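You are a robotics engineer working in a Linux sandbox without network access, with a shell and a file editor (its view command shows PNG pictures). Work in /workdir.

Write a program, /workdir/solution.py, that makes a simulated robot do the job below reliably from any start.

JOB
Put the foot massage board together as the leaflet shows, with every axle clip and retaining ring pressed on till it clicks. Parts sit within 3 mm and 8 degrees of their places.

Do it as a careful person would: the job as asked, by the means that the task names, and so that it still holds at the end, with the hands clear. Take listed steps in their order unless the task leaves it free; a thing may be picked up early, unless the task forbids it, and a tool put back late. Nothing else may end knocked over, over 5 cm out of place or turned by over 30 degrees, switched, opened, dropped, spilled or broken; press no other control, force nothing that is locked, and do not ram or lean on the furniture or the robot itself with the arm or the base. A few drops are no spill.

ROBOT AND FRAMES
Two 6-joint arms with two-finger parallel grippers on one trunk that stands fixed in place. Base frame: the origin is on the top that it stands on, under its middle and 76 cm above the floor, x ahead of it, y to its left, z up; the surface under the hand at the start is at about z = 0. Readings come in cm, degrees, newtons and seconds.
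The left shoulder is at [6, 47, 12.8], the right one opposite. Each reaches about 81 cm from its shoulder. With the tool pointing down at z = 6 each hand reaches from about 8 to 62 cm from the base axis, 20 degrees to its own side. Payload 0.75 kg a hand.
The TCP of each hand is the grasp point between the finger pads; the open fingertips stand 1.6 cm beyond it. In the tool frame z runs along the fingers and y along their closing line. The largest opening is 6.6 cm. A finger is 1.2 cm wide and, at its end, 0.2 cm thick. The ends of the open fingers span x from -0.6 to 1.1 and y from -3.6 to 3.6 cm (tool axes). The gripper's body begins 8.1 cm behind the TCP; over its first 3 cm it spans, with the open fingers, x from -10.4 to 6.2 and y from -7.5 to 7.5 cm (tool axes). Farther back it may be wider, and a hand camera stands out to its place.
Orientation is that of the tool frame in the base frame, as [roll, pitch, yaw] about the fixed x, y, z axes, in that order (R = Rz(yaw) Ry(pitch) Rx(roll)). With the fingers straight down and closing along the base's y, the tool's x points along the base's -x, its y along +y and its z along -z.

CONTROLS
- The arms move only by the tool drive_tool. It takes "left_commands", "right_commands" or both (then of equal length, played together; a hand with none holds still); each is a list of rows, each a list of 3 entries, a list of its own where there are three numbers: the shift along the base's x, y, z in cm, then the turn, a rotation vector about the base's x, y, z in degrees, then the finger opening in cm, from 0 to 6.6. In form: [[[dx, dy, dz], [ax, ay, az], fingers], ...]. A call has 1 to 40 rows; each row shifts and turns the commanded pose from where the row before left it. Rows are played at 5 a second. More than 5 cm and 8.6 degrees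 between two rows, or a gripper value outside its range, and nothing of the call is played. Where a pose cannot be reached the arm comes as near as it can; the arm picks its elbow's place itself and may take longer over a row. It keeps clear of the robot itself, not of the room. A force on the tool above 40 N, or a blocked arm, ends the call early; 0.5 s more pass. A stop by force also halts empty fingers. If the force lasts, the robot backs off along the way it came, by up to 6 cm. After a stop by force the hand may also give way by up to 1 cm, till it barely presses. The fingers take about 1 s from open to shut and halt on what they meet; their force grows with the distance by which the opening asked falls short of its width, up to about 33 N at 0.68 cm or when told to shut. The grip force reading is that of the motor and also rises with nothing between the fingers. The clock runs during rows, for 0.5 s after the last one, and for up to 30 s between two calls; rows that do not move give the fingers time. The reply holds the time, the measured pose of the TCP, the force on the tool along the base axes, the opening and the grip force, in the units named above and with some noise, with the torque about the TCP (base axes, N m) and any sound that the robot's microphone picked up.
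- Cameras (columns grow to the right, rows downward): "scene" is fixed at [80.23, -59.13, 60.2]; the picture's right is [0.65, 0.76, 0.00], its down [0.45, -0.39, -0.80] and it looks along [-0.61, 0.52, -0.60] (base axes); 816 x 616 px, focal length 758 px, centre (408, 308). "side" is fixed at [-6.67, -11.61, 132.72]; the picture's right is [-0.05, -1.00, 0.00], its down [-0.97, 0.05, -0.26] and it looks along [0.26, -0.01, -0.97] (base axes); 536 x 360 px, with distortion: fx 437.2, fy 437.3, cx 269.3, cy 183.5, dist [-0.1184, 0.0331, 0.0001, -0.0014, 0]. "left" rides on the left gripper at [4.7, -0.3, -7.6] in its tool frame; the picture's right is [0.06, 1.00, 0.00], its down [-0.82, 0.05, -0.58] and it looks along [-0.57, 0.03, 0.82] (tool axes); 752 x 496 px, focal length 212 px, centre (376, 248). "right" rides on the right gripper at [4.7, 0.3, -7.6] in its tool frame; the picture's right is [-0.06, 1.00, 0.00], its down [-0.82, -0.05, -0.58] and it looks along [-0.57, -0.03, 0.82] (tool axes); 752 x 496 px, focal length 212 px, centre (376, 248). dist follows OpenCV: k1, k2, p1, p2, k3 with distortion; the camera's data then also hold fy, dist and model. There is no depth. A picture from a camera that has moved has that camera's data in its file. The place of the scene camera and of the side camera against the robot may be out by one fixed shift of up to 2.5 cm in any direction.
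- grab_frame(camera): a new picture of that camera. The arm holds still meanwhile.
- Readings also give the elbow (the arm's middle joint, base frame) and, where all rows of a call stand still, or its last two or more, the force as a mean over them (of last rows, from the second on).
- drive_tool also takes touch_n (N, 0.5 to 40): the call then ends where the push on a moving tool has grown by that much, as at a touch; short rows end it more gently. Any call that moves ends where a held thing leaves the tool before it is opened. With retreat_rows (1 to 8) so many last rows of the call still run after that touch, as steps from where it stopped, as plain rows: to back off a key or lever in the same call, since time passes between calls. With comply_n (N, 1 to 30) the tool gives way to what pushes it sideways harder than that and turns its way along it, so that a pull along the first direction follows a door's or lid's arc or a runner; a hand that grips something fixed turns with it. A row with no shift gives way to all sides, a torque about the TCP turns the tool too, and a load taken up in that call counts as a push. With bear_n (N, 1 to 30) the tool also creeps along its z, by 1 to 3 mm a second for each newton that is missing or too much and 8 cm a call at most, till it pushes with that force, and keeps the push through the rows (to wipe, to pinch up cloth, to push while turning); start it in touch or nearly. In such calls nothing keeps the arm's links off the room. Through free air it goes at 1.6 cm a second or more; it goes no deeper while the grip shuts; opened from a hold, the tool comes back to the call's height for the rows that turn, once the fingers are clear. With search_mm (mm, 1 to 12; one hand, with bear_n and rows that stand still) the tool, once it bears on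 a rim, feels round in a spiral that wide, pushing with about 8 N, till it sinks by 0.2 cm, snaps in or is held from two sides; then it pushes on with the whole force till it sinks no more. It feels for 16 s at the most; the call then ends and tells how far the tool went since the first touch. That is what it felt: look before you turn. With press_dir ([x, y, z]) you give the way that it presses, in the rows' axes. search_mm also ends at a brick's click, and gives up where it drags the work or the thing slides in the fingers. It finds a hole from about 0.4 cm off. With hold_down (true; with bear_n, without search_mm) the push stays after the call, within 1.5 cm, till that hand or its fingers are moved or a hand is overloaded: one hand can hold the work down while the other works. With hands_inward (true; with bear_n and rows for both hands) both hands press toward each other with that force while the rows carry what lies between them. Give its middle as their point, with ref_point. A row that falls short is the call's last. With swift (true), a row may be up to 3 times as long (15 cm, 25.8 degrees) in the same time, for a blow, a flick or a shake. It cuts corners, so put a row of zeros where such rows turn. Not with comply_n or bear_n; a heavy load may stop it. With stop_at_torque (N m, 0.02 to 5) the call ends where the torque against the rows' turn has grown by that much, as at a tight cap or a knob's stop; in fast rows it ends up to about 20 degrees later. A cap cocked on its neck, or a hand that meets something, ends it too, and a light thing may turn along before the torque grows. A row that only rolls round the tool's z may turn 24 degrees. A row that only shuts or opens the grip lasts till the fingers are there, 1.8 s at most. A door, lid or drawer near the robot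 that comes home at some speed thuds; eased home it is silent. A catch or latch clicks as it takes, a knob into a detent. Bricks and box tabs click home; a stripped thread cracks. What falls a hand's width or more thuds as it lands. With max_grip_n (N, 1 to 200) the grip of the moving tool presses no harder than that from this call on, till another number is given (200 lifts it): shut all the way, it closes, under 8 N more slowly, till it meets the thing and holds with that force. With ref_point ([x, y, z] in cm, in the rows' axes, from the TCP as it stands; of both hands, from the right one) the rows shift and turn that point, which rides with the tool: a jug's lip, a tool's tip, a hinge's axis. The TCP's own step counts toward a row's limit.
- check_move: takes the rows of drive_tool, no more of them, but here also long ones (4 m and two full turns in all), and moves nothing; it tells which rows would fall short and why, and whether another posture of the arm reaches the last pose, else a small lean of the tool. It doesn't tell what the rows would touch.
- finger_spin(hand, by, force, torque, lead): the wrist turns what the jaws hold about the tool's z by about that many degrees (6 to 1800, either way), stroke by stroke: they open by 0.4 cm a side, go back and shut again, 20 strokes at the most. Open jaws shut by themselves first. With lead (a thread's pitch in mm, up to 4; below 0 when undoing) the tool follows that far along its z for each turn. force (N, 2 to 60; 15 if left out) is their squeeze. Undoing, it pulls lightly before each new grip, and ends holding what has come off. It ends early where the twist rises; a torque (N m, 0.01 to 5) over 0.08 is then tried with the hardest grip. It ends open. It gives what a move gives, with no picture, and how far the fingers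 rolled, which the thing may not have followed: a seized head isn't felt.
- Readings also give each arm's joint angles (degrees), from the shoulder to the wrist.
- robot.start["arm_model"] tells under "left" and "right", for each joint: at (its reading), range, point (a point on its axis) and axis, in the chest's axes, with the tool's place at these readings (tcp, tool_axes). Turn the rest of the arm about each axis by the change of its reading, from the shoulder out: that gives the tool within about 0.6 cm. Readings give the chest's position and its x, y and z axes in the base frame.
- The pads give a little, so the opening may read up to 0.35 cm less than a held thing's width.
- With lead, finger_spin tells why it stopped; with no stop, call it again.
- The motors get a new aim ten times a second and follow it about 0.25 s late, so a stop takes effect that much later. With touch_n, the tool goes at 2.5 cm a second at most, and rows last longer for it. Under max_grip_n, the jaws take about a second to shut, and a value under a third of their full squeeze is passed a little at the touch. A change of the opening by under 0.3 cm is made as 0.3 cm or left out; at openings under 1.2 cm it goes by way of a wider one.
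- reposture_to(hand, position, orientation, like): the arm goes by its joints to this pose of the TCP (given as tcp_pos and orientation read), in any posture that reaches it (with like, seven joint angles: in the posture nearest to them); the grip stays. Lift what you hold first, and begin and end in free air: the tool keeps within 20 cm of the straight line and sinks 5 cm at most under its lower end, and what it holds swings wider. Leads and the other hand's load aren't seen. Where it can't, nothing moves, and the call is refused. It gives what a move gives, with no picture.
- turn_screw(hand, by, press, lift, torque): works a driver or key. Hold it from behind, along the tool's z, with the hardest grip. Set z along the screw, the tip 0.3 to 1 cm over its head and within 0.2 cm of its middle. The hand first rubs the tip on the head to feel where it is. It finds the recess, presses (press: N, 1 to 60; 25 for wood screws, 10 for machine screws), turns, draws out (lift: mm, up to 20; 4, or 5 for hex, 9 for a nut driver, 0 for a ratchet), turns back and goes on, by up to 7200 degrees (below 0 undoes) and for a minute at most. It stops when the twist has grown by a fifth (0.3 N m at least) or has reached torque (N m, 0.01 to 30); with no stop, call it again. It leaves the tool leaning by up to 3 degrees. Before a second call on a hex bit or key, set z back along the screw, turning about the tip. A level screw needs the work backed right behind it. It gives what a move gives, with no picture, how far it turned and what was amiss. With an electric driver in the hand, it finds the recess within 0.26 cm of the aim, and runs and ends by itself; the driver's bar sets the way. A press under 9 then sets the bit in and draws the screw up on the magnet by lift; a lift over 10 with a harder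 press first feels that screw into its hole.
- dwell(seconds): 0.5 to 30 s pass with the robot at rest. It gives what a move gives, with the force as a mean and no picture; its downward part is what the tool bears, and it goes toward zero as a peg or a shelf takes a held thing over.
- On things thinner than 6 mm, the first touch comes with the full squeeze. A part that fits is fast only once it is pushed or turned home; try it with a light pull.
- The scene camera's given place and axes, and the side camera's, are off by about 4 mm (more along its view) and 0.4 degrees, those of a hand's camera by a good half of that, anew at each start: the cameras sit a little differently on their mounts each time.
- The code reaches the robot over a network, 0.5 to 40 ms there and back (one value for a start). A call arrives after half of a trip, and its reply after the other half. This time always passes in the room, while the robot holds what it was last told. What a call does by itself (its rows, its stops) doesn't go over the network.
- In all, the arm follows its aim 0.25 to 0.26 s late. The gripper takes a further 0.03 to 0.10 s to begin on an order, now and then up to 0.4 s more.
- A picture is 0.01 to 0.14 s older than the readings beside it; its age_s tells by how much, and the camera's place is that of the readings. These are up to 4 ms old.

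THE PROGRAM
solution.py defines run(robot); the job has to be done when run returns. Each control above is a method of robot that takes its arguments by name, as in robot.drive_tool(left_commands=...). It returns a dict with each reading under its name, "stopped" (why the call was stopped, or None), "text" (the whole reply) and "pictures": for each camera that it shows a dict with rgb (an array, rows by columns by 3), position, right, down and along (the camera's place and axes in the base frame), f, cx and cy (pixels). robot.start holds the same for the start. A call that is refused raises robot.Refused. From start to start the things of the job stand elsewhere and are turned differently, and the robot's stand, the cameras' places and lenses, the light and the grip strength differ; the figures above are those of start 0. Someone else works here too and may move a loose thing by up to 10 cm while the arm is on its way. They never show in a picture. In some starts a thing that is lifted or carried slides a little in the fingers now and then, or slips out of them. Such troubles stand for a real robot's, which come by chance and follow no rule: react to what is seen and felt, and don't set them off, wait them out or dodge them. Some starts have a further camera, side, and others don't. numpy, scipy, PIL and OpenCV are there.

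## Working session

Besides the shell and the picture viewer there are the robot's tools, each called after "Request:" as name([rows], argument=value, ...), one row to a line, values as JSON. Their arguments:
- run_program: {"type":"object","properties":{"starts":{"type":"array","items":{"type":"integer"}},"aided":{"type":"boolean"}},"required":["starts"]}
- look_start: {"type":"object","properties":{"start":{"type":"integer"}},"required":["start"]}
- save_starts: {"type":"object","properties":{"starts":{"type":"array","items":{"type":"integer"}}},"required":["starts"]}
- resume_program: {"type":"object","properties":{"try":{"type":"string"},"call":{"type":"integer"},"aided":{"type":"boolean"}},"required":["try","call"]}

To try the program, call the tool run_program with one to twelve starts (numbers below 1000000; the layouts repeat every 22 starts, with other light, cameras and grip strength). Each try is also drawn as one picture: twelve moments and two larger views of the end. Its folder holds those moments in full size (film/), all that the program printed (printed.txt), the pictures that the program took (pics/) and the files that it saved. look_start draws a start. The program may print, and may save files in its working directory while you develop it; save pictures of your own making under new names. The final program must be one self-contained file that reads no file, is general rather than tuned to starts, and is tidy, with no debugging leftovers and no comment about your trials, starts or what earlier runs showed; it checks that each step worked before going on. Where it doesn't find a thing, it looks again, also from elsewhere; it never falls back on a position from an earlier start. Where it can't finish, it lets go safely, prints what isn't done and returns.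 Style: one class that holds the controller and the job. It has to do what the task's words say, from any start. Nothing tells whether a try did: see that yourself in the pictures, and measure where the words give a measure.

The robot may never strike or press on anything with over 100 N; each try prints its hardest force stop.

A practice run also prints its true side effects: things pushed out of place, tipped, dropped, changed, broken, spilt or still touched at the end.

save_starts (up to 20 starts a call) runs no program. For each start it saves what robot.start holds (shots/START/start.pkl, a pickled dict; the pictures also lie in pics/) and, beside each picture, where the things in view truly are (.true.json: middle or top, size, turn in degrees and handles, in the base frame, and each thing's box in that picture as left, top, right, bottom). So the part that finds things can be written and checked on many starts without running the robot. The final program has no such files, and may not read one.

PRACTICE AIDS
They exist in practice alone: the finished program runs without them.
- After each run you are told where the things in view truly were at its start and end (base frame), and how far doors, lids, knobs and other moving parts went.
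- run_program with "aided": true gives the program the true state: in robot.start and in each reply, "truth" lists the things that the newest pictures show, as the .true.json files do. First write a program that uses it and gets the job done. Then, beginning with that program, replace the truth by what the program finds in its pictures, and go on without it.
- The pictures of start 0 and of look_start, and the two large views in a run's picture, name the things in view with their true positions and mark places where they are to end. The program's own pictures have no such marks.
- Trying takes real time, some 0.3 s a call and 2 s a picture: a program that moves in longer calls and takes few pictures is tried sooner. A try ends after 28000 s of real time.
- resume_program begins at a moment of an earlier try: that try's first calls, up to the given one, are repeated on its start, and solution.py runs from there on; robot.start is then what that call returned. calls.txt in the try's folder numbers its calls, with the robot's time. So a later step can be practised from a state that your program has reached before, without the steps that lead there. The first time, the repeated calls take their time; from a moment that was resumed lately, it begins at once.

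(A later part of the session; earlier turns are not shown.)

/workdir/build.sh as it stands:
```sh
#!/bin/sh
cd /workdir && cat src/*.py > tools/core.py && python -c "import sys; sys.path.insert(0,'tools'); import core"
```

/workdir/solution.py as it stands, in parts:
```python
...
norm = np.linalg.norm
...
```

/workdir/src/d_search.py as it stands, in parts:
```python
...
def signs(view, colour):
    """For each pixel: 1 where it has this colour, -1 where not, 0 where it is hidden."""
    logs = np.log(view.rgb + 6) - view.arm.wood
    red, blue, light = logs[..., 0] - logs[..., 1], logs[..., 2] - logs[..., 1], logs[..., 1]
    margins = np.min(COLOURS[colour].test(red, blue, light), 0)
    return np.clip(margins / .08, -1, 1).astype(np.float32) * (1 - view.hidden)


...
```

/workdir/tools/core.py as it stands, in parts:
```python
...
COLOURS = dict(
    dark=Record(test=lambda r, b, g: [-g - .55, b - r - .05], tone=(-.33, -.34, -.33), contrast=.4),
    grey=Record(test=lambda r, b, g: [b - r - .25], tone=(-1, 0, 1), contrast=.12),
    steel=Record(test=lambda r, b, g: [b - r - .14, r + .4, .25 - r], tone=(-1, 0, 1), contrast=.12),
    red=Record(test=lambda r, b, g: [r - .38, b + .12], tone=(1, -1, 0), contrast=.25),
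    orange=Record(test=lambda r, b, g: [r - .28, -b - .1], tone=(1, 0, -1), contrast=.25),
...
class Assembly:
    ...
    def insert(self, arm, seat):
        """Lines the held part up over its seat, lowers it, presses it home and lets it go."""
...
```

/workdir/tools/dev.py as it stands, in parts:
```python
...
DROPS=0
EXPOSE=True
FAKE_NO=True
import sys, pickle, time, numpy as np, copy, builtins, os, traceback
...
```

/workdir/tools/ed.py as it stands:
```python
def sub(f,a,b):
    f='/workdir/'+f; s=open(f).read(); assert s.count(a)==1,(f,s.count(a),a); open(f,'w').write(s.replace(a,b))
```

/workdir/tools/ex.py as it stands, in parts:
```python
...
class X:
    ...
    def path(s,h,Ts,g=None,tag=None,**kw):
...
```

```bash
cd /workdir && python3 - <<'E'
import sys; sys.path.insert(0,'tools')
from ed import sub
sub('src/d_search.py','''    margins = np.min(COLOURS[colour].test(red, blue, light), 0)
''','''    if colour == "orange":  # in bright light its red is more than a picture can hold
        red = red + .12 * (view.rgb[..., 0] > 250)
    margins = np.min(COLOURS[colour].test(red, blue, light), 0)
''')
sub('tools/dev.py','EXPOSE=True\nFAKE_NO=True','EXPOSE=False\nFAKE_NO=False')
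E
./build.sh && cp tools/core.py solution.py && cp tools/core.py versions/v8.py; sed -n 1,40p solution.py; diff versions/v7.py solution.py | grep -c '^[<>]'
```

```text
"""Puts the foot massage board together: rollers, axle clips, balls, retaining rings.

Lengths are in cm, angles in radians, poses are 4 x 4 matrices. The hand cameras find
everything by fitting known outlines to picture edges. Views of the board also calibrate
each arm's joint offsets, so that what is seen and what is commanded agree.
"""
import re
from contextlib import suppress
from types import SimpleNamespace as Record

import cv2
import numpy as np
from scipy.spatial import ConvexHull
from scipy.spatial.transform import Rotation

DEG = np.pi / 180
X, Y, Z = np.eye(3)
inv = np.linalg.inv
norm = np.linalg.norm


# ---------------------------------------------------------------- poses and solids

def pose(shift=(0, 0, 0), turn=(0, 0, 0)):
    """The pose with this position and this rotation vector."""
    matrix = np.eye(4)
    matrix[:3, :3] = cv2.Rodrigues(np.array(turn, float))[0]
    matrix[:3, 3] = shift
    return matrix


def apply(matrix, points):
    return points @ np.swapaxes(matrix[..., :3, :3], -1, -2) + matrix[..., None, :3, 3]


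def between(start, end):
    """Shift and rotation vector, in the outer axes, that lead from one pose to another."""
    turn = Rotation.from_matrix(end[:3, :3] @ start[:3, :3].T).as_rotvec()
    return np.r_[end[:3, 3] - start[:3, 3], turn]

64
```

Request:
run_program(starts=[1039,1046,1047,1048,1049,1050,1051,1052,1053,1054,1055,1061])

```text
start 1039: the program ran to its end; ended at 890 s after 625 calls; force stops 0; side effects: none; picture: runs/037_start1039/film.png
truly, at the start (base frame, cm): massage board middle [33.5, -18.8, 2.4], turned -92.0 degrees; ribbed roller middle [36.2, 3.8, 2.8], turned -84.0 degrees; fluted roller middle [35.4, 11.7, 2.8], turned -84.0 degrees; large steel ball middle [26.0, -37.8, 2.7], turned -90.0 degrees; large steel ball middle [26.0, -50.2, 2.7], turned -90.0 degrees; small steel ball middle [24.4, -45.4, 2.3], turned -106.0 degrees; small steel ball middle [33.5, -44.0, 2.3], turned -90.0 degrees; axle clip middle [24.7, 13.2, 1.8], turned 6.0 degrees; axle clip middle [23.6, 9.8, 1.6], turned -178.0 degrees; axle clip middle [25.6, 4.4, 1.8], turned 6.0 degrees; axle clip middle [26.0, 0.1, 1.8], turned 6.0 degrees; large retaining ring middle [33.5, -38.4, 1.8], turned -90.0 degrees; large retaining ring middle [41.6, -47.2, 1.8], turned 132.0 degrees; small retaining ring middle [40.9, -37.7, 1.7], turned 165.0 degrees; small retaining ring middle [32.7, -50.0, 1.7], turned -90.0 degrees; table box left latch middle [33.7, -57.7, 11.9], turned to 148.0 degrees (shut 0.0, open 150.0)
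truly, at the end (base frame, cm): massage board middle [33.4, -18.8, 2.4], turned -92.0 degrees; ribbed roller middle [33.7, -8.8, 4.1], turned -92.0 degrees; fluted roller middle [33.5, -15.3, 4.1], turned 88.0 degrees; large steel ball middle [37.0, -22.5, 3.8], turned -77.0 degrees; large steel ball middle [29.5, -28.9, 3.8], turned -109.0 degrees; small steel ball middle [36.8, -29.1, 3.4], turned -49.0 degrees; small steel ball middle [29.6, -22.2, 3.4], turned -62.0 degrees; axle clip middle [38.9, -15.4, 4.4], turned 89.0 degrees; axle clip middle [28.1, -15.1, 4.4], turned -93.0 degrees; axle clip middle [28.3, -8.6, 4.4], turned -92.0 degrees; axle clip middle [39.1, -8.9, 4.4], turned 88.0 degrees; large retaining ring middle [29.4, -28.8, 3.9], turned -54.0 degrees; large retaining ring middle [37.0, -22.5, 3.9], turned 126.0 degrees; small retaining ring middle [29.6, -22.2, 3.5], turned -138.0 degrees; small retaining ring middle [36.8, -29.1, 3.5], turned -45.0 degrees; table box left latch middle [33.7, -57.7, 11.9], turned to 148.0 degrees (shut 0.0, open 150.0)
truly, parts that move: table box left latch turns from 0 (shut) to 150 (open) degrees: 148 at the start, 148 to 148 on the way, 148 at the end

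start 1046: the program ran to its end; ended at 804 s after 529 calls; force stops 0; side effects: none; picture: runs/037_start1046/film.png
truly, at the start (base frame, cm): massage board middle [27.5, -13.0, 2.4], turned -90.0 degrees; ribbed roller middle [31.2, 9.2, 2.8], turned -87.0 degrees; fluted roller middle [30.7, 17.2, 2.8], turned -87.0 degrees; large steel ball middle [21.0, -32.8, 2.7], turned -90.0 degrees; large steel ball middle [21.0, -45.2, 2.7], turned -90.0 degrees; small steel ball middle [21.0, -39.0, 2.3], turned -90.0 degrees; small steel ball middle [28.5, -39.0, 2.3], turned -90.0 degrees; axle clip middle [20.1, 19.1, 1.8], turned 3.0 degrees; axle clip middle [20.1, 15.6, 1.6], turned -84.0 degrees; axle clip middle [20.6, 10.3, 1.8], turned 3.0 degrees; axle clip middle [22.2, 6.9, 1.6], turned -90.0 degrees; large retaining ring middle [28.4, -32.3, 1.8], turned -163.0 degrees; large retaining ring middle [39.8, -47.8, 1.4], turned 173.0 degrees; small retaining ring middle [38.2, -37.2, 1.7], turned -14.0 degrees; small retaining ring middle [27.7, -45.0, 1.7], turned -90.0 degrees; table box left latch middle [28.7, -52.7, 11.9], turned to 148.0 degrees (shut 0.0, open 150.0)
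truly, at the end (base frame, cm): massage board middle [27.5, -13.0, 2.4], turned -90.0 degrees; ribbed roller middle [27.5, -3.0, 4.1], turned -90.0 degrees; fluted roller middle [27.5, -9.5, 4.2], turned -90.0 degrees; large steel ball middle [31.2, -16.7, 3.8], turned -91.0 degrees; large steel ball middle [23.7, -23.1, 3.8], turned -88.0 degrees; small steel ball middle [23.7, -16.6, 3.4], turned -90.0 degrees; small steel ball middle [31.2, -23.2, 3.4], turned -61.0 degrees; axle clip middle [22.1, -3.0, 4.4], turned 90.0 degrees; axle clip middle [32.9, -9.5, 4.4], turned -90.0 degrees; axle clip middle [32.9, -3.0, 4.4], turned 91.0 degrees; axle clip middle [22.1, -9.5, 4.4], turned 89.0 degrees; large retaining ring middle [31.2, -16.6, 3.9], turned -134.0 degrees; large retaining ring middle [23.8, -23.2, 3.9], turned 142.0 degrees; small retaining ring middle [23.8, -16.6, 3.5], turned 67.0 degrees; small retaining ring middle [31.2, -23.2, 3.5], turned -87.0 degrees; table box left latch middle [28.7, -52.7, 11.9], turned to 148.0 degrees (shut 0.0, open 150.0)
truly, parts that move: table box left latch turns from 0 (shut) to 150 (open) degrees: 148 at the start, 148 to 148 on the way, 148 at the end

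start 1047: the program ran to its end; ended at 746 s after 522 calls; force stops 0; side effects: none; picture: runs/037_start1047/film.png
truly, at the start (base frame, cm): massage board middle [27.5, -11.8, 2.4], turned 16.0 degrees; ribbed roller middle [37.1, 14.2, 2.8], turned -83.0 degrees; fluted roller middle [36.1, 22.1, 2.8], turned -83.0 degrees; large steel ball middle [26.0, -27.7, 2.7], turned -90.0 degrees; large steel ball middle [26.0, -40.2, 2.7], turned -90.0 degrees; small steel ball middle [27.6, -31.5, 2.3], turned 139.0 degrees; small steel ball middle [33.5, -34.0, 2.3], turned -90.0 degrees; axle clip middle [25.4, 23.2, 1.8], turned 7.0 degrees; axle clip middle [25.9, 18.8, 1.8], turned 7.0 degrees; axle clip middle [28.1, 14.5, 1.6], turned 40.0 degrees; axle clip middle [27.1, 10.1, 1.8], turned 7.0 degrees; large retaining ring middle [33.5, -28.4, 1.8], turned -90.0 degrees; large retaining ring middle [39.8, -36.2, 1.8], turned -3.0 degrees; small retaining ring middle [40.9, -30.0, 1.7], turned -90.0 degrees; small retaining ring middle [32.7, -40.0, 1.7], turned -90.0 degrees; table box left latch middle [33.7, -47.7, 11.9], turned to 148.0 degrees (shut 0.0, open 150.0)
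truly, at the end (base frame, cm): massage board middle [27.4, -11.6, 2.4], turned 15.0 degrees; ribbed roller middle [17.8, -14.3, 4.2], turned -165.0 degrees; fluted roller middle [24.1, -12.6, 4.1], turned -165.0 degrees; large steel ball middle [29.9, -7.1, 3.8], turned -105.0 degrees; large steel ball middle [38.2, -12.4, 3.8], turned -104.0 degrees; small steel ball middle [31.9, -14.3, 3.4], turned 154.0 degrees; small steel ball middle [36.3, -5.3, 3.4], turned -45.0 degrees; axle clip middle [19.2, -19.5, 4.4], turned 15.0 degrees; axle clip middle [22.6, -7.3, 4.4], turned 15.0 degrees; axle clip middle [25.5, -17.8, 4.4], turned -165.0 degrees; axle clip middle [16.3, -9.1, 4.4], turned 16.0 degrees; large retaining ring middle [38.2, -12.5, 3.9], turned -88.0 degrees; large retaining ring middle [29.9, -7.1, 3.9], turned 46.0 degrees; small retaining ring middle [31.9, -14.2, 3.5], turned -29.0 degrees; small retaining ring middle [36.3, -5.4, 3.5], turned -30.0 degrees; table box left latch middle [33.7, -47.7, 11.9], turned to 148.0 degrees (shut 0.0, open 150.0)
truly, parts that move: table box left latch turns from 0 (shut) to 150 (open) degrees: 148 at the start, 148 to 148 on the way, 148 at the end

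start 1048: the program ran to its end; ended at 907 s after 621 calls; force stops 1, the hardest at 40 N; side effects: none; picture: runs/037_start1048/film.png
truly, at the start (base frame, cm): massage board middle [30.3, -9.8, 2.4], turned 179.0 degrees; ribbed roller middle [37.1, 14.4, 2.8], turned -88.0 degrees; fluted roller middle [36.8, 22.4, 2.8], turned -88.0 degrees; large steel ball middle [26.0, -27.8, 2.7], turned -90.0 degrees; large steel ball middle [26.0, -40.2, 2.7], turned -90.0 degrees; small steel ball middle [26.0, -34.0, 2.3], turned -90.0 degrees; small steel ball middle [33.5, -34.0, 2.3], turned -90.0 degrees; axle clip middle [26.2, 24.5, 1.8], turned 2.0 degrees; axle clip middle [26.4, 20.1, 1.8], turned 2.0 degrees; axle clip middle [26.6, 15.7, 1.8], turned 2.0 degrees; axle clip middle [26.7, 11.3, 1.8], turned 2.0 degrees; large retaining ring middle [33.5, -28.4, 1.8], turned -90.0 degrees; large retaining ring middle [44.5, -41.4, 1.5], turned 38.0 degrees; small retaining ring middle [42.5, -27.6, 1.7], turned -125.0 degrees; small retaining ring middle [32.7, -40.0, 1.7], turned -90.0 degrees; table box left latch middle [33.7, -47.7, 11.9], turned to 148.0 degrees (shut 0.0, open 150.0)
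truly, at the end (base frame, cm): massage board middle [30.3, -9.7, 2.4], turned 180.0 degrees; ribbed roller middle [40.3, -9.9, 4.1], turned 180.0 degrees; fluted roller middle [33.8, -9.7, 4.1], turned 180.0 degrees; large steel ball middle [26.7, -13.4, 3.8], turned -74.0 degrees; large steel ball middle [20.0, -5.9, 3.8], turned -90.0 degrees; small steel ball middle [26.7, -6.0, 3.4], turned -60.0 degrees; small steel ball middle [20.1, -13.4, 3.4], turned -48.0 degrees; axle clip middle [33.8, -4.3, 4.4], turned -1.0 degrees; axle clip middle [40.3, -4.3, 4.4], turned 0.0 degrees; axle clip middle [40.2, -15.1, 4.4], turned 0.0 degrees; axle clip middle [33.7, -15.1, 4.4], turned 0.0 degrees; large retaining ring middle [26.7, -13.4, 3.9], turned -73.0 degrees; large retaining ring middle [20.1, -5.9, 3.9], turned 30.0 degrees; small retaining ring middle [26.7, -6.0, 3.5], turned -81.0 degrees; small retaining ring middle [20.1, -13.3, 3.5], turned -56.0 degrees; table box left latch middle [33.7, -47.7, 11.9], turned to 148.0 degrees (shut 0.0, open 150.0)
truly, parts that move: table box left latch turns from 0 (shut) to 150 (open) degrees: 148 at the start, 148 to 148 on the way, 148 at the end

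start 1049: the program ran to its end; ended at 721 s after 498 calls; force stops 0; side effects: none; picture: runs/037_start1049/film.png
truly, at the start (base frame, cm): massage board middle [31.6, -12.0, 2.4], turned -90.0 degrees; ribbed roller middle [37.0, 9.1, 2.8], turned -90.0 degrees; fluted roller middle [37.0, 17.1, 2.8], turned -90.0 degrees; large steel ball middle [25.2, -33.4, 2.7], turned -89.0 degrees; large steel ball middle [25.4, -45.8, 2.7], turned -89.0 degrees; small steel ball middle [25.3, -39.6, 2.3], turned -89.0 degrees; small steel ball middle [32.8, -39.5, 2.3], turned -89.0 degrees; axle clip middle [24.1, 19.4, 1.6], turned 80.0 degrees; axle clip middle [26.5, 15.2, 1.8], turned 0.0 degrees; axle clip middle [26.5, 10.8, 1.8], turned 0.0 degrees; axle clip middle [26.5, 6.4, 1.8], turned 0.0 degrees; large retaining ring middle [32.7, -33.9, 1.8], turned -89.0 degrees; large retaining ring middle [39.9, -45.0, 1.8], turned -89.0 degrees; small retaining ring middle [40.1, -31.9, 1.7], turned 179.0 degrees; small retaining ring middle [32.1, -45.5, 1.7], turned -89.0 degrees; table box left latch middle [33.7, -52.7, 11.9], turned to 148.0 degrees (shut 0.0, open 150.0)
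truly, at the end (base frame, cm): massage board middle [31.5, -12.0, 2.4], turned -89.0 degrees; ribbed roller middle [31.4, -2.0, 4.1], turned -89.0 degrees; fluted roller middle [31.5, -8.5, 4.1], turned -89.0 degrees; large steel ball middle [35.2, -15.5, 3.8], turned -73.0 degrees; large steel ball middle [28.0, -22.2, 3.8], turned -48.0 degrees; small steel ball middle [27.9, -15.7, 3.4], turned -58.0 degrees; small steel ball middle [35.4, -22.2, 3.4], turned -73.0 degrees; axle clip middle [26.1, -8.6, 4.4], turned 91.0 degrees; axle clip middle [26.0, -2.1, 4.4], turned 90.0 degrees; axle clip middle [36.9, -8.5, 4.4], turned 90.0 degrees; axle clip middle [36.8, -2.0, 4.4], turned -89.0 degrees; large retaining ring middle [35.3, -15.6, 3.9], turned -56.0 degrees; large retaining ring middle [27.9, -22.3, 3.9], turned -124.0 degrees; small retaining ring middle [27.9, -15.7, 3.5], turned -149.0 degrees; small retaining ring middle [35.3, -22.2, 3.5], turned -49.0 degrees; table box left latch middle [33.7, -52.7, 11.9], turned to 148.0 degrees (shut 0.0, open 150.0)
truly, parts that move: table box left latch turns from 0 (shut) to 150 (open) degrees: 148 at the start, 148 to 148 on the way, 148 at the end

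start 1050: the program ran to its end; ended at 767 s after 551 calls; force stops 0; side effects: none; picture: runs/037_start1050/film.png
truly, at the start (base frame, cm): massage board middle [29.9, -5.7, 2.4], turned -4.0 degrees; ribbed roller middle [36.7, 20.2, 2.8], turned -80.0 degrees; fluted roller middle [35.3, 28.1, 2.8], turned -80.0 degrees; large steel ball middle [25.5, -22.8, 2.7], turned -90.0 degrees; large steel ball middle [25.6, -35.2, 2.7], turned -90.0 degrees; small steel ball middle [25.5, -29.0, 2.3], turned -90.0 degrees; small steel ball middle [33.0, -29.0, 2.3], turned -90.0 degrees; axle clip middle [24.5, 28.6, 1.8], turned 10.0 degrees; axle clip middle [24.5, 25.0, 1.6], turned -85.0 degrees; axle clip middle [26.1, 20.0, 1.8], turned 10.0 degrees; axle clip middle [26.9, 15.7, 1.8], turned 10.0 degrees; large retaining ring middle [33.0, -23.4, 1.8], turned -90.0 degrees; large retaining ring middle [40.0, -34.5, 1.8], turned -90.0 degrees; small retaining ring middle [42.5, -26.8, 1.7], turned -148.0 degrees; small retaining ring middle [32.3, -35.0, 1.7], turned -90.0 degrees; tee shirt middle [53.6, 46.0, 2.2], its own corners (two of the hem, then the upper outer ends) [[79.1, 34.6, 0.3], [79.1, 50.8, 0.9], [44.6, 55.5, 3.5], [43.5, 35.3, 4.6]], the middle of its top edge [31.6, 46.4, 0.8], 34% lying open
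truly, at the end (base frame, cm): massage board middle [29.9, -5.7, 2.4], turned -4.0 degrees; ribbed roller middle [19.9, -4.9, 4.1], turned 176.0 degrees; fluted roller middle [26.4, -5.4, 4.1], turned 176.0 degrees; large steel ball middle [33.8, -2.3, 3.8], turned -94.0 degrees; large steel ball middle [39.8, -10.1, 3.8], turned -108.0 degrees; small steel ball middle [33.2, -9.6, 3.4], turned -79.0 degrees; small steel ball middle [40.3, -2.7, 3.4], turned -109.0 degrees; axle clip middle [20.3, 0.4, 4.4], turned -4.0 degrees; axle clip middle [26.0, -10.8, 4.4], turned -4.0 degrees; axle clip middle [19.5, -10.3, 4.4], turned 176.0 degrees; axle clip middle [26.8, 0.0, 4.4], turned -5.0 degrees; large retaining ring middle [33.7, -2.3, 3.9], turned -59.0 degrees; large retaining ring middle [39.8, -10.1, 3.9], turned -80.0 degrees; small retaining ring middle [33.2, -9.6, 3.5], turned -109.0 degrees; small retaining ring middle [40.3, -2.7, 3.5], turned 161.0 degrees; table box left latch middle [33.7, -42.7, 11.9], turned to 148.0 degrees (shut 0.0, open 150.0)
truly, parts that move: table box left latch turns from 0 (shut) to 150 (open) degrees: 148 at the start, 148 to 148 on the way, 148 at the end

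start 1051: the program ran to its end; ended at 969 s after 640 calls; force stops 0; side effects: none; picture: runs/037_start1051/film.png
truly, at the start (base frame, cm): massage board middle [27.5, -9.0, 2.4], turned 159.0 degrees; ribbed roller middle [35.8, 12.6, 2.8], turned -91.0 degrees; fluted roller middle [36.0, 20.6, 2.8], turned -91.0 degrees; large steel ball middle [26.0, -27.8, 2.7], turned -90.0 degrees; large steel ball middle [26.0, -40.2, 2.7], turned -90.0 degrees; small steel ball middle [26.0, -34.0, 2.3], turned -90.0 degrees; small steel ball middle [33.5, -34.0, 2.3], turned -90.0 degrees; axle clip middle [25.5, 23.3, 1.8], turned -1.0 degrees; axle clip middle [26.0, 18.0, 1.6], turned 115.0 degrees; axle clip middle [25.4, 14.5, 1.8], turned -1.0 degrees; axle clip middle [25.3, 10.1, 1.8], turned -1.0 degrees; large retaining ring middle [33.5, -28.4, 1.8], turned -90.0 degrees; large retaining ring middle [40.5, -39.6, 1.8], turned -90.0 degrees; small retaining ring middle [41.5, -31.5, 1.7], turned 51.0 degrees; small retaining ring middle [32.7, -40.0, 1.7], turned -90.0 degrees; table box left latch middle [33.7, -47.7, 11.9], turned to 148.0 degrees (shut 0.0, open 150.0)
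truly, at the end (base frame, cm): massage board middle [27.5, -9.1, 2.4], turned 159.0 degrees; ribbed roller middle [36.8, -12.7, 4.1], turned 159.0 degrees; fluted roller middle [30.7, -10.3, 4.1], turned 159.0 degrees; large steel ball middle [22.8, -11.2, 3.8], turned -65.0 degrees; large steel ball middle [19.2, -2.0, 3.8], turned -95.0 degrees; small steel ball middle [25.4, -4.4, 3.4], turned -65.0 degrees; small steel ball middle [16.6, -8.8, 3.4], turned -48.0 degrees; axle clip middle [28.8, -15.4, 4.4], turned 159.0 degrees; axle clip middle [32.7, -5.3, 4.4], turned -21.0 degrees; axle clip middle [38.7, -7.6, 4.4], turned -21.0 degrees; axle clip middle [34.9, -17.7, 4.4], turned -20.0 degrees; large retaining ring middle [22.8, -11.2, 3.9], turned -5.0 degrees; large retaining ring middle [19.3, -2.0, 3.9], turned -54.0 degrees; small retaining ring middle [25.4, -4.3, 3.5], turned 147.0 degrees; small retaining ring middle [16.6, -8.9, 3.5], turned -87.0 degrees; table box left latch middle [33.7, -47.7, 11.9], turned to 148.0 degrees (shut 0.0, open 150.0)
truly, parts that move: table box left latch turns from 0 (shut) to 150 (open) degrees: 148 at the start, 148 to 148 on the way, 148 at the end

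start 1052: the program ran to its end; ended at 752 s after 514 calls; force stops 0; side effects: none; picture: runs/037_start1052/film.png
truly, at the start (base frame, cm): massage board middle [22.2, -10.2, 2.4], turned -174.0 degrees; ribbed roller middle [31.3, 10.3, 2.8], turned -86.0 degrees; fluted roller middle [30.7, 18.3, 2.8], turned -86.0 degrees; large steel ball middle [21.0, -32.8, 2.7], turned -90.0 degrees; large steel ball middle [21.0, -45.2, 2.7], turned -90.0 degrees; small steel ball middle [21.0, -39.0, 2.3], turned -90.0 degrees; small steel ball middle [28.5, -39.0, 2.3], turned -90.0 degrees; axle clip middle [19.2, 19.1, 1.6], turned -33.0 degrees; axle clip middle [20.4, 15.6, 1.8], turned 4.0 degrees; axle clip middle [20.7, 11.2, 1.8], turned 4.0 degrees; axle clip middle [21.0, 6.8, 1.8], turned 4.0 degrees; large retaining ring middle [28.5, -33.4, 1.8], turned -90.0 degrees; large retaining ring middle [35.5, -44.6, 1.8], turned -90.0 degrees; small retaining ring middle [35.9, -35.0, 1.7], turned -90.0 degrees; small retaining ring middle [27.7, -45.0, 1.7], turned -90.0 degrees; roller board middle [27.5, 13.9, 0.7], turned -86.0 degrees
truly, at the end (base frame, cm): massage board middle [22.2, -10.3, 2.4], turned -174.0 degrees; ribbed roller middle [32.2, -9.2, 4.1], turned 6.0 degrees; fluted roller middle [25.7, -10.0, 4.1], turned -174.0 degrees; large steel ball middle [19.0, -14.3, 3.8], turned -69.0 degrees; large steel ball middle [11.7, -7.8, 3.8], turned -125.0 degrees; small steel ball middle [12.5, -15.1, 3.4], turned -9.0 degrees; small steel ball middle [18.2, -7.0, 3.4], turned -54.0 degrees; axle clip middle [25.1, -4.6, 4.4], turned 6.0 degrees; axle clip middle [31.6, -3.9, 4.4], turned 5.0 degrees; axle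 clip middle [26.3, -15.3, 4.4], turned 6.0 degrees; axle clip middle [32.7, -14.7, 4.4], turned 6.0 degrees; large retaining ring middle [19.0, -14.4, 3.9], turned -48.0 degrees; large retaining ring middle [11.7, -7.7, 3.9], turned -169.0 degrees; small retaining ring middle [18.2, -7.0, 3.5], turned -46.0 degrees; small retaining ring middle [12.5, -15.1, 3.5], turned -79.0 degrees; table box left latch middle [28.7, -52.7, 11.9], turned to 148.0 degrees (shut 0.0, open 150.0)
truly, parts that move: table box left latch turns from 0 (shut) to 150 (open) degrees: 148 at the start, 148 to 148 on the way, 148 at the end

start 1053: the program ran to its end; ended at 752 s after 497 calls; force stops 0; side effects: none; picture: runs/037_start1053/film.png
truly, at the start (base frame, cm): massage board middle [27.1, -11.9, 2.4], turned -179.0 degrees; ribbed roller middle [37.0, 9.1, 2.8], turned -90.0 degrees; fluted roller middle [37.0, 17.1, 2.8], turned -90.0 degrees; large steel ball middle [26.0, -32.8, 2.7], turned -90.0 degrees; large steel ball middle [26.0, -45.2, 2.7], turned -90.0 degrees; small steel ball middle [26.0, -39.0, 2.3], turned -90.0 degrees; small steel ball middle [33.5, -39.0, 2.3], turned -90.0 degrees; axle clip middle [26.5, 19.6, 1.8], turned 0.0 degrees; axle clip middle [26.5, 15.2, 1.8], turned 0.0 degrees; axle clip middle [24.0, 9.2, 1.6], turned -99.0 degrees; axle clip middle [28.0, 5.5, 1.6], turned 125.0 degrees; large retaining ring middle [33.5, -33.4, 1.8], turned -90.0 degrees; large retaining ring middle [45.0, -42.2, 1.6], turned 31.0 degrees; small retaining ring middle [41.1, -29.5, 1.6], turned -53.0 degrees; small retaining ring middle [32.7, -45.0, 1.7], turned -90.0 degrees; table box left latch middle [33.7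, -52.7, 11.9], turned to 148.0 degrees (shut 0.0, open 150.0)
truly, at the end (base frame, cm): massage board middle [27.1, -11.9, 2.4], turned -179.0 degrees; ribbed roller middle [37.1, -11.7, 4.2], turned 1.0 degrees; fluted roller middle [30.6, -11.8, 4.1], turned -179.0 degrees; large steel ball middle [23.5, -15.6, 3.8], turned -60.0 degrees; large steel ball middle [16.9, -8.3, 3.8], turned -88.0 degrees; small steel ball middle [23.5, -8.2, 3.4], turned -45.0 degrees; small steel ball middle [16.9, -15.7, 3.4], turned -45.0 degrees; axle clip middle [37.1, -6.4, 4.4], turned 1.0 degrees; axle clip middle [37.2, -17.2, 4.4], turned 1.0 degrees; axle clip middle [30.7, -17.3, 4.4], turned -180.0 degrees; axle clip middle [30.6, -6.5, 4.4], turned 0.0 degrees; large retaining ring middle [23.6, -15.6, 3.9], turned -44.0 degrees; large retaining ring middle [16.9, -8.3, 3.9], turned 153.0 degrees; small retaining ring middle [17.0, -15.7, 3.5], turned -82.0 degrees; small retaining ring middle [23.5, -8.2, 3.5], turned -57.0 degrees; table box left latch middle [33.7, -52.7, 11.9], turned to 148.0 degrees (shut 0.0, open 150.0)
truly, parts that move: table box left latch turns from 0 (shut) to 150 (open) degrees: 148 at the start, 148 to 148 on the way, 148 at the end

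start 1054: the program ran to its end; ended at 720 s after 503 calls; force stops 0; side effects: none; picture: runs/037_start1054/film.png
truly, at the start (base frame, cm): massage board middle [21.5, -19.5, 2.4], turned 16.0 degrees; ribbed roller middle [32.9, 4.1, 2.8], turned -87.0 degrees; fluted roller middle [32.5, 12.1, 2.8], turned -87.0 degrees; large steel ball middle [21.0, -37.8, 2.7], turned -90.0 degrees; large steel ball middle [21.0, -50.2, 2.7], turned -90.0 degrees; small steel ball middle [21.0, -44.0, 2.3], turned -90.0 degrees; small steel ball middle [25.6, -44.0, 2.3], turned -180.0 degrees; axle clip middle [21.9, 14.1, 1.8], turned 3.0 degrees; axle clip middle [20.0, 8.3, 1.6], turned 4.0 degrees; axle clip middle [22.3, 5.3, 1.8], turned 3.0 degrees; axle clip middle [22.5, 0.9, 1.8], turned 3.0 degrees; large retaining ring middle [28.5, -38.4, 1.8], turned -90.0 degrees; large retaining ring middle [37.1, -50.2, 1.8], turned -176.0 degrees; small retaining ring middle [38.3, -41.1, 1.7], turned -163.0 degrees; small retaining ring middle [27.7, -50.0, 1.7], turned -90.0 degrees; shorts middle [48.9, 50.9, 1.0], its own corners (two of the hem, then the upper outer ends) [[22.7, 60.6, 0.2], [27.7, 37.5, 0.2], [74.2, 43.8, 1.4], [68.7, 63.6, 0.2]], the middle of its top edge [72.2, 51.9, 0.6], 49% lying open
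truly, at the end (base frame, cm): massage board middle [21.5, -19.6, 2.4], turned 17.0 degrees; ribbed roller middle [11.9, -22.4, 4.1], turned 17.0 degrees; fluted roller middle [18.2, -20.5, 4.1], turned -163.0 degrees; large steel ball middle [23.9, -15.0, 3.8], turned -89.0 degrees; large steel ball middle [32.4, -20.3, 3.8], turned -74.0 degrees; small steel ball middle [30.3, -13.2, 3.4], turned -31.0 degrees; small steel ball middle [26.0, -22.1, 3.4], turned -134.0 degrees; axle clip middle [16.6, -15.4, 4.4], turned 17.0 degrees; axle clip middle [19.7, -25.8, 4.4], turned -164.0 degrees; axle clip middle [13.5, -27.6, 4.4], turned 16.0 degrees; axle clip middle [10.4, -17.3, 4.4], turned 17.0 degrees; large retaining ring middle [23.9, -15.0, 3.9], turned -51.0 degrees; large retaining ring middle [32.4, -20.2, 3.9], turned -172.0 degrees; small retaining ring middle [26.0, -22.1, 3.5], turned -103.0 degrees; small retaining ring middle [30.3, -13.1, 3.5], turned -137.0 degrees; table box left latch middle [28.7, -57.7, 11.9], turned to 148.0 degrees (shut 0.0, open 150.0)
truly, parts that move: table box left latch turns from 0 (shut) to 150 (open) degrees: 148 at the start, 148 to 148 on the way, 148 at the end

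start 1055: the program ran to its end; ended at 726 s after 495 calls; force stops 0; side effects: none; picture: runs/037_start1055/film.png
truly, at the start (base frame, cm): massage board middle [24.2, -11.0, 2.4], turned 165.0 degrees; ribbed roller middle [32.0, 9.1, 2.8], turned -90.0 degrees; fluted roller middle [32.0, 17.1, 2.8], turned -90.0 degrees; large steel ball middle [21.0, -32.8, 2.7], turned -90.0 degrees; large steel ball middle [21.0, -45.2, 2.7], turned -90.0 degrees; small steel ball middle [23.7, -39.2, 2.3], turned 174.0 degrees; small steel ball middle [28.5, -39.0, 2.3], turned -90.0 degrees; axle clip middle [21.5, 19.6, 1.8], turned 0.0 degrees; axle clip middle [21.5, 15.2, 1.8], turned 0.0 degrees; axle clip middle [21.5, 10.8, 1.8], turned 0.0 degrees; axle clip middle [21.5, 6.4, 1.8], turned 0.0 degrees; large retaining ring middle [28.5, -33.4, 1.8], turned -90.0 degrees; large retaining ring middle [37.9, -47.7, 1.6], turned 173.0 degrees; small retaining ring middle [37.2, -37.2, 1.7], turned 119.0 degrees; small retaining ring middle [27.7, -45.0, 1.7], turned -90.0 degrees; shorts middle [48.9, 55.9, 1.0], its own corners (two of the hem, then the upper outer ends) [[22.7, 65.6, 0.2], [27.7, 42.5, 0.2], [74.2, 48.8, 1.4], [68.7, 68.6, 0.2]], the middle of its top edge [72.2, 56.9, 0.6], 49% lying open
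truly, at the end (base frame, cm): massage board middle [24.1, -10.9, 2.4], turned 166.0 degrees; ribbed roller middle [33.9, -13.5, 4.1], turned -14.0 degrees; fluted roller middle [27.6, -11.9, 4.1], turned 166.0 degrees; large steel ball middle [19.7, -13.6, 3.8], turned -60.0 degrees; large steel ball middle [15.2, -4.8, 3.8], turned -51.0 degrees; small steel ball middle [21.6, -6.4, 3.4], turned -141.0 degrees; small steel ball middle [13.3, -12.0, 3.4], turned -45.0 degrees; axle clip middle [28.9, -6.6, 4.4], turned -14.0 degrees; axle clip middle [26.2, -17.0, 4.4], turned -14.0 degrees; axle clip middle [35.2, -8.2, 4.4], turned 166.0 degrees; axle clip middle [32.5, -18.7, 4.4], turned -15.0 degrees; large retaining ring middle [19.7, -13.6, 3.9], turned -59.0 degrees; large retaining ring middle [15.2, -4.8, 3.9], turned 66.0 degrees; small retaining ring middle [21.6, -6.5, 3.5], turned 117.0 degrees; small retaining ring middle [13.3, -12.0, 3.5], turned -140.0 degrees; table box left latch middle [28.7, -52.7, 11.9], turned to 148.0 degrees (shut 0.0, open 150.0)
truly, parts that move: table box left latch turns from 0 (shut) to 150 (open) degrees: 148 at the start, 148 to 148 on the way, 148 at the end

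start 1061: the program ran to its end; ended at 931 s after 620 calls; force stops 0; side effects: none; picture: runs/037_start1061/film.png
truly, at the start (base frame, cm): massage board middle [33.5, -18.8, 2.4], turned -92.0 degrees; ribbed roller middle [36.2, 3.8, 2.8], turned -84.0 degrees; fluted roller middle [35.4, 11.7, 2.8], turned -84.0 degrees; large steel ball middle [26.0, -37.8, 2.7], turned -90.0 degrees; large steel ball middle [26.0, -50.2, 2.7], turned -90.0 degrees; small steel ball middle [24.4, -45.4, 2.3], turned -106.0 degrees; small steel ball middle [33.5, -44.0, 2.3], turned -90.0 degrees; axle clip middle [24.7, 13.2, 1.8], turned 6.0 degrees; axle clip middle [23.6, 9.8, 1.6], turned -178.0 degrees; axle clip middle [25.6, 4.4, 1.8], turned 6.0 degrees; axle clip middle [26.0, 0.1, 1.8], turned 6.0 degrees; large retaining ring middle [33.5, -38.4, 1.8], turned -90.0 degrees; large retaining ring middle [41.6, -47.2, 1.8], turned 132.0 degrees; small retaining ring middle [40.9, -37.7, 1.7], turned 165.0 degrees; small retaining ring middle [32.7, -50.0, 1.7], turned -90.0 degrees; table box left latch middle [33.7, -57.7, 11.9], turned to 148.0 degrees (shut 0.0, open 150.0)
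truly, at the end (base frame, cm): massage board middle [33.5, -18.8, 2.4], turned -92.0 degrees; ribbed roller middle [33.8, -8.8, 4.1], turned -92.0 degrees; fluted roller middle [33.7, -15.3, 4.1], turned 88.0 degrees; large steel ball middle [37.1, -22.5, 3.8], turned -76.0 degrees; large steel ball middle [29.4, -28.9, 3.8], turned 162.0 degrees; small steel ball middle [36.8, -29.1, 3.4], turned -46.0 degrees; small steel ball middle [29.7, -22.3, 3.4], turned -63.0 degrees; axle clip middle [39.0, -15.5, 4.4], turned 89.0 degrees; axle clip middle [28.2, -15.1, 4.4], turned -93.0 degrees; axle clip middle [28.4, -8.6, 4.4], turned -92.0 degrees; axle clip middle [39.2, -9.0, 4.4], turned 88.0 degrees; large retaining ring middle [37.1, -22.5, 3.9], turned -37.0 degrees; large retaining ring middle [29.5, -28.8, 3.9], turned 21.0 degrees; small retaining ring middle [29.7, -22.2, 3.5], turned -139.0 degrees; small retaining ring middle [36.9, -29.1, 3.5], turned -139.0 degrees; table box left latch middle [33.7, -57.7, 11.9], turned to 148.0 degrees (shut 0.0, open 150.0)
truly, parts that move: table box left latch turns from 0 (shut) to 150 (open) degrees: 148 at the start, 148 to 148 on the way, 148 at the end
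```

```bash
cd /workdir && cat > /tmp/m.py <<'E'
import numpy as np
# board x y yaw | ribbed, fluted (x y yaw) | 2 large, 2 small balls | 4 clips (x y yaw) | 2 large, 2 small rings
T={1039:"33.4 -18.8 -92|33.7 -8.8 -92 33.5 -15.3 88|37 -22.5 29.5 -28.9 36.8 -29.1 29.6 -22.2|38.9 -15.4 89 28.1 -15.1 -93 28.3 -8.6 -92 39.1 -8.9 88|29.4 -28.8 37 -22.5 29.6 -22.2 36.8 -29.1",
1046:"27.5 -13 -90|27.5 -3 -90 27.5 -9.5 -90|31.2 -16.7 23.7 -23.1 23.7 -16.6 31.2 -23.2|22.1 -3 90 32.9 -9.5 -90 32.9 -3 91 22.1 -9.5 89|31.2 -16.6 23.8 -23.2 23.8 -16.6 31.2 -23.2",
1047:"27.4 -11.6 15|17.8 -14.3 -165 24.1 -12.6 -165|29.9 -7.1 38.2 -12.4 31.9 -14.3 36.3 -5.3|19.2 -19.5 15 22.6 -7.3 15 25.5 -17.8 -165 16.3 -9.1 16|38.2 -12.5 29.9 -7.1 31.9 -14.2 36.3 -5.4",
1048:"30.3 -9.7 180|40.3 -9.9 180 33.8 -9.7 180|26.7 -13.4 20 -5.9 26.7 -6 20.1 -13.4|33.8 -4.3 -1 40.3 -4.3 0 40.2 -15.1 0 33.7 -15.1 0|26.7 -13.4 20.1 -5.9 26.7 -6 20.1 -13.3",
1049:"31.5 -12 -89|31.4 -2 -89 31.5 -8.5 -89|35.2 -15.5 28 -22.2 27.9 -15.7 35.4 -22.2|26.1 -8.6 91 26 -2.1 90 36.9 -8.5 90 36.8 -2 -89|35.3 -15.6 27.9 -22.3 27.9 -15.7 35.3 -22.2",
1050:"29.9 -5.7 -4|19.9 -4.9 176 26.4 -5.4 176|33.8 -2.3 39.8 -10.1 33.2 -9.6 40.3 -2.7|20.3 .4 -4 26 -10.8 -4 19.5 -10.3 176 26.8 0 -5|33.7 -2.3 39.8 -10.1 33.2 -9.6 40.3 -2.7",
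1051:"27.5 -9.1 159|36.8 -12.7 159 30.7 -10.3 159|22.8 -11.2 19.2 -2 25.4 -4.4 16.6 -8.8|28.8 -15.4 159 32.7 -5.3 -21 38.7 -7.6 -21 34.9 -17.7 -20|22.8 -11.2 19.3 -2 25.4 -4.3 16.6 -8.9",
1052:"22.2 -10.3 -174|32.2 -9.2 6 25.7 -10 -174|19 -14.3 11.7 -7.8 12.5 -15.1 18.2 -7|25.1 -4.6 6 31.6 -3.9 5 26.3 -15.3 6 32.7 -14.7 6|19 -14.4 11.7 -7.7 18.2 -7 12.5 -15.1",
1053:"27.1 -11.9 -179|37.1 -11.7 1 30.6 -11.8 -179|23.5 -15.6 16.9 -8.3 23.5 -8.2 16.9 -15.7|37.1 -6.4 1 37.2 -17.2 1 30.7 -17.3 -180 30.6 -6.5 0|23.6 -15.6 16.9 -8.3 17 -15.7 23.5 -8.2",
1054:"21.5 -19.6 17|11.9 -22.4 17 18.2 -20.5 -163|23.9 -15 32.4 -20.3 30.3 -13.2 26 -22.1|16.6 -15.4 17 19.7 -25.8 -164 13.5 -27.6 16 10.4 -17.3 17|23.9 -15 32.4 -20.2 26 -22.1 30.3 -13.1",
1055:"24.1 -10.9 166|33.9 -13.5 -14 27.6 -11.9 166|19.7 -13.6 15.2 -4.8 21.6 -6.4 13.3 -12|28.9 -6.6 -14 26.2 -17 -14 35.2 -8.2 166 32.5 -18.7 -15|19.7 -13.6 15.2 -4.8 21.6 -6.5 13.3 -12",
1061:"33.5 -18.8 -92|33.8 -8.8 -92 33.7 -15.3 88|37.1 -22.5 29.4 -28.9 36.8 -29.1 29.7 -22.3|39 -15.5 89 28.2 -15.1 -93 28.4 -8.6 -92 39.2 -9 88|37.1 -22.5 29.5 -28.8 29.7 -22.2 36.9 -29.1"}
L=[(3.6,3.7),(10.2,-3.7)];S=[(3.6,-3.7),(10.2,3.7)];C=[(x,y) for x in(-10,-3.5) for y in(5.4,-5.4)]
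for k,t in T.items():
    b,r,ba,c,ri=[np.array(p.split(),float) for p in t.split('|')]; a=np.radians(b[2]); R=np.array([[np.cos(a),-np.sin(a)],[np.sin(a),np.cos(a)]])
    r,c,ba,ri=r.reshape(-1,3),c.reshape(-1,3),ba.reshape(-1,2),ri.reshape(-1,2)
    d=lambda P,Q:max(np.linalg.norm((P[:,:2]-b[:2])@R-q,axis=1).min() for q in Q)
    print(k,'worst mm %.1f'%(10*max(d(r[:1],[(-10,0)]),d(r[1:],[(-3.5,0)]),d(c,C),d(ba[:2],L),d(ba[2:],S),d(ri[:2],L),d(ri[2:],S))),'worst deg',abs((np.r_[r[:,2],c[:,2]]-b[2]+90)%180-90).max())
E
python3 /tmp/m.py; cat runs/037_*/printed.txt | wc -c; cmp solution.py runs/037_start1061/solution.py && echo "installed file = tried file"; grep -n "open(\|truth\|pickle\|import \|print(" solution.py; grep -c "^class " solution.py; grep -n "#" solution.py | grep -v -- "----" | cut -c1-130; grep -i -n "stop" runs/037_start1048/calls.txt | head
```

```text
1039 worst mm 1.6 worst deg 1.0
1046 worst mm 1.4 worst deg 1.0
1047 worst mm 1.3 worst deg 1.0
1048 worst mm 2.0 worst deg 1.0
1049 worst mm 1.2 worst deg 1.0
1050 worst mm 1.1 worst deg 1.0
1051 worst mm 1.1 worst deg 1.0
1052 worst mm 1.2 worst deg 1.0
1053 worst mm 1.2 worst deg 1.0
1054 worst mm 1.8 worst deg 1.0
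1055 worst mm 2.1 worst deg 1.0
1061 worst mm 0.8 worst deg 1.0
0
installed file = tried file
7:import re
8:from contextlib import suppress
9:from types import SimpleNamespace as Record
11:import cv2
12:import numpy as np
13:from scipy.spatial import ConvexHull
14:from scipy.spatial.transform import Rotation
1486:            print("Not done: a clip or ring has popped off and did not click on again")
1488:            print(f"Not done ({reason}):", ", ".join(kind.name for kind, _ in steps[len(self.mounted):]))
1
264:# The kinds of parts, in the leaflet's order.
265:#   solids, looks      its bodies, and what shows of it in a picture
266:#   core, radius       how wide the patch of its colour is, at least and at most
267:#   seats              the places on the board that take one
268:#   entry, slant       how far above its seat it is lined up, and how far outwards for each cm
269:#   drop               how far above its seat it is let go
270:#   clicks, landmark   whether it is pressed on, and whether it then helps to locate the board
271:#   twins              the turns that leave it alike
272:#   grasps, widths     tool poses in its frame, and how wide it is between the jaws in each
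273:#   presses, press_gap tool poses and opening for pressing it home with the fingertips
274:#   rests, yaws, tips  the ways it can lie, and by how many degrees it may lie aslant
280:# Colours are judged on logarithms, counted from the table's. A test takes red minus green, blue
281:# minus green and green, and gives margins that must all be positive. Across an edge the tone,
282:# a weighted sum of red, green and blue, drops by at least the contrast.
294:EDGE_NOISE = .6                                   # pixels
295:REGRASP = 4.                                      # what laying a part down adds to a plan's cost
296:ATTEMPTS = 12                                     # for each part
297:SWEEPS = (31, 24, 38)                             # x of the lines along which the table is viewed
298:TOUCH, PUSH_IN_GRIP, PUSH_WITH_TIPS = 14, 28, 36  # newtons, as read
301:ROBOT_FRONT, WORK_FRONT = 20., 41.                # x between which clutter is seen from all sides
302:FARTHEST = 60.                                    # x beyond which nothing can be picked up
501:    if colour == "orange":  # in bright light its red is more than a picture can hold
648:    # At the sides, all that no view sees through and that has support counts as solid. Clutter
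649:    # ahead of the work cannot be seen from behind; it is taken to lean back as the leaflet does.
```

View /workdir/runs/037_start1048/film.png

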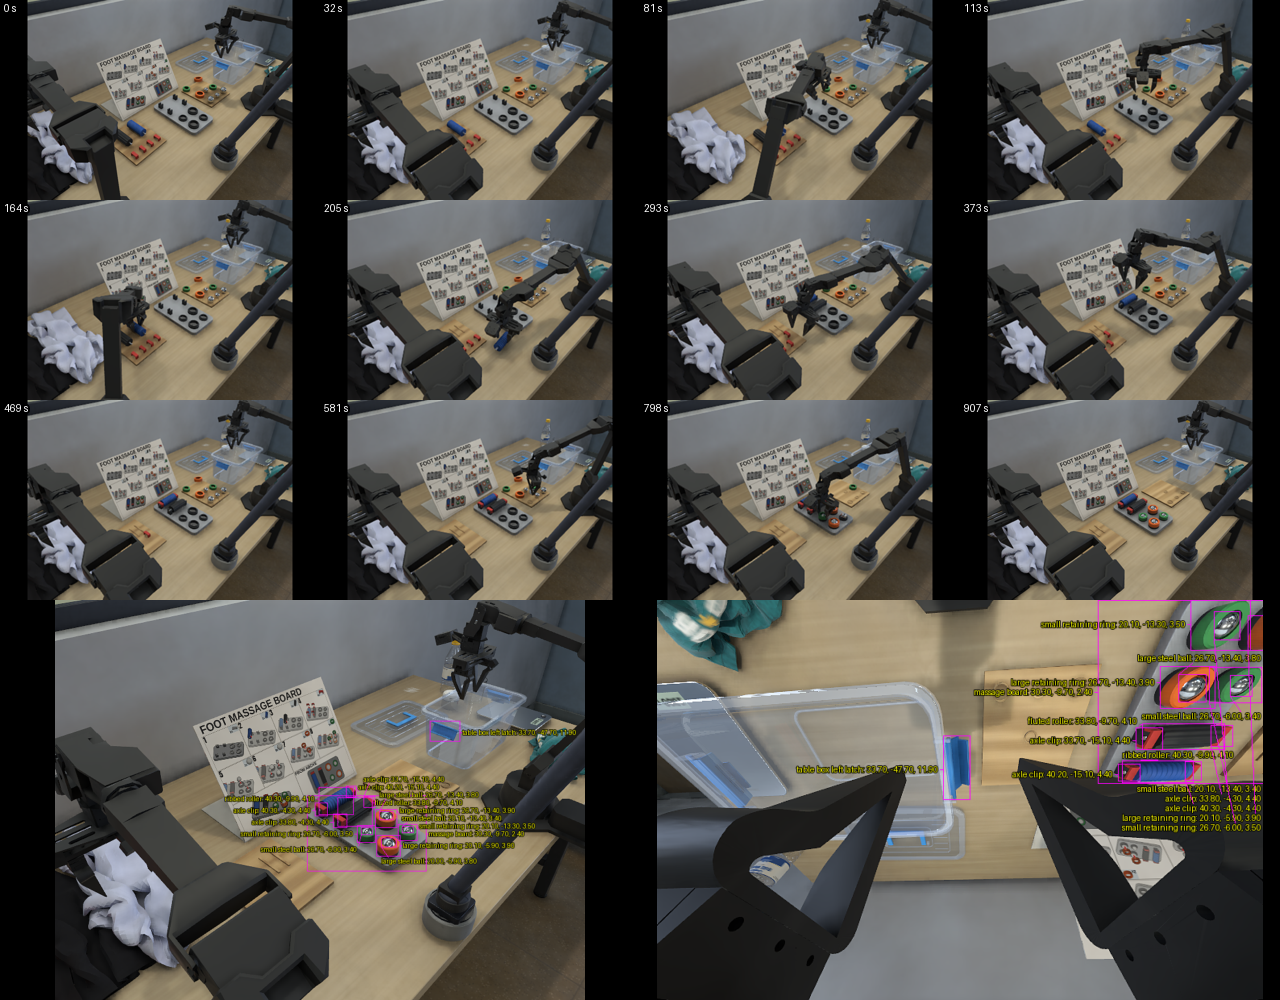

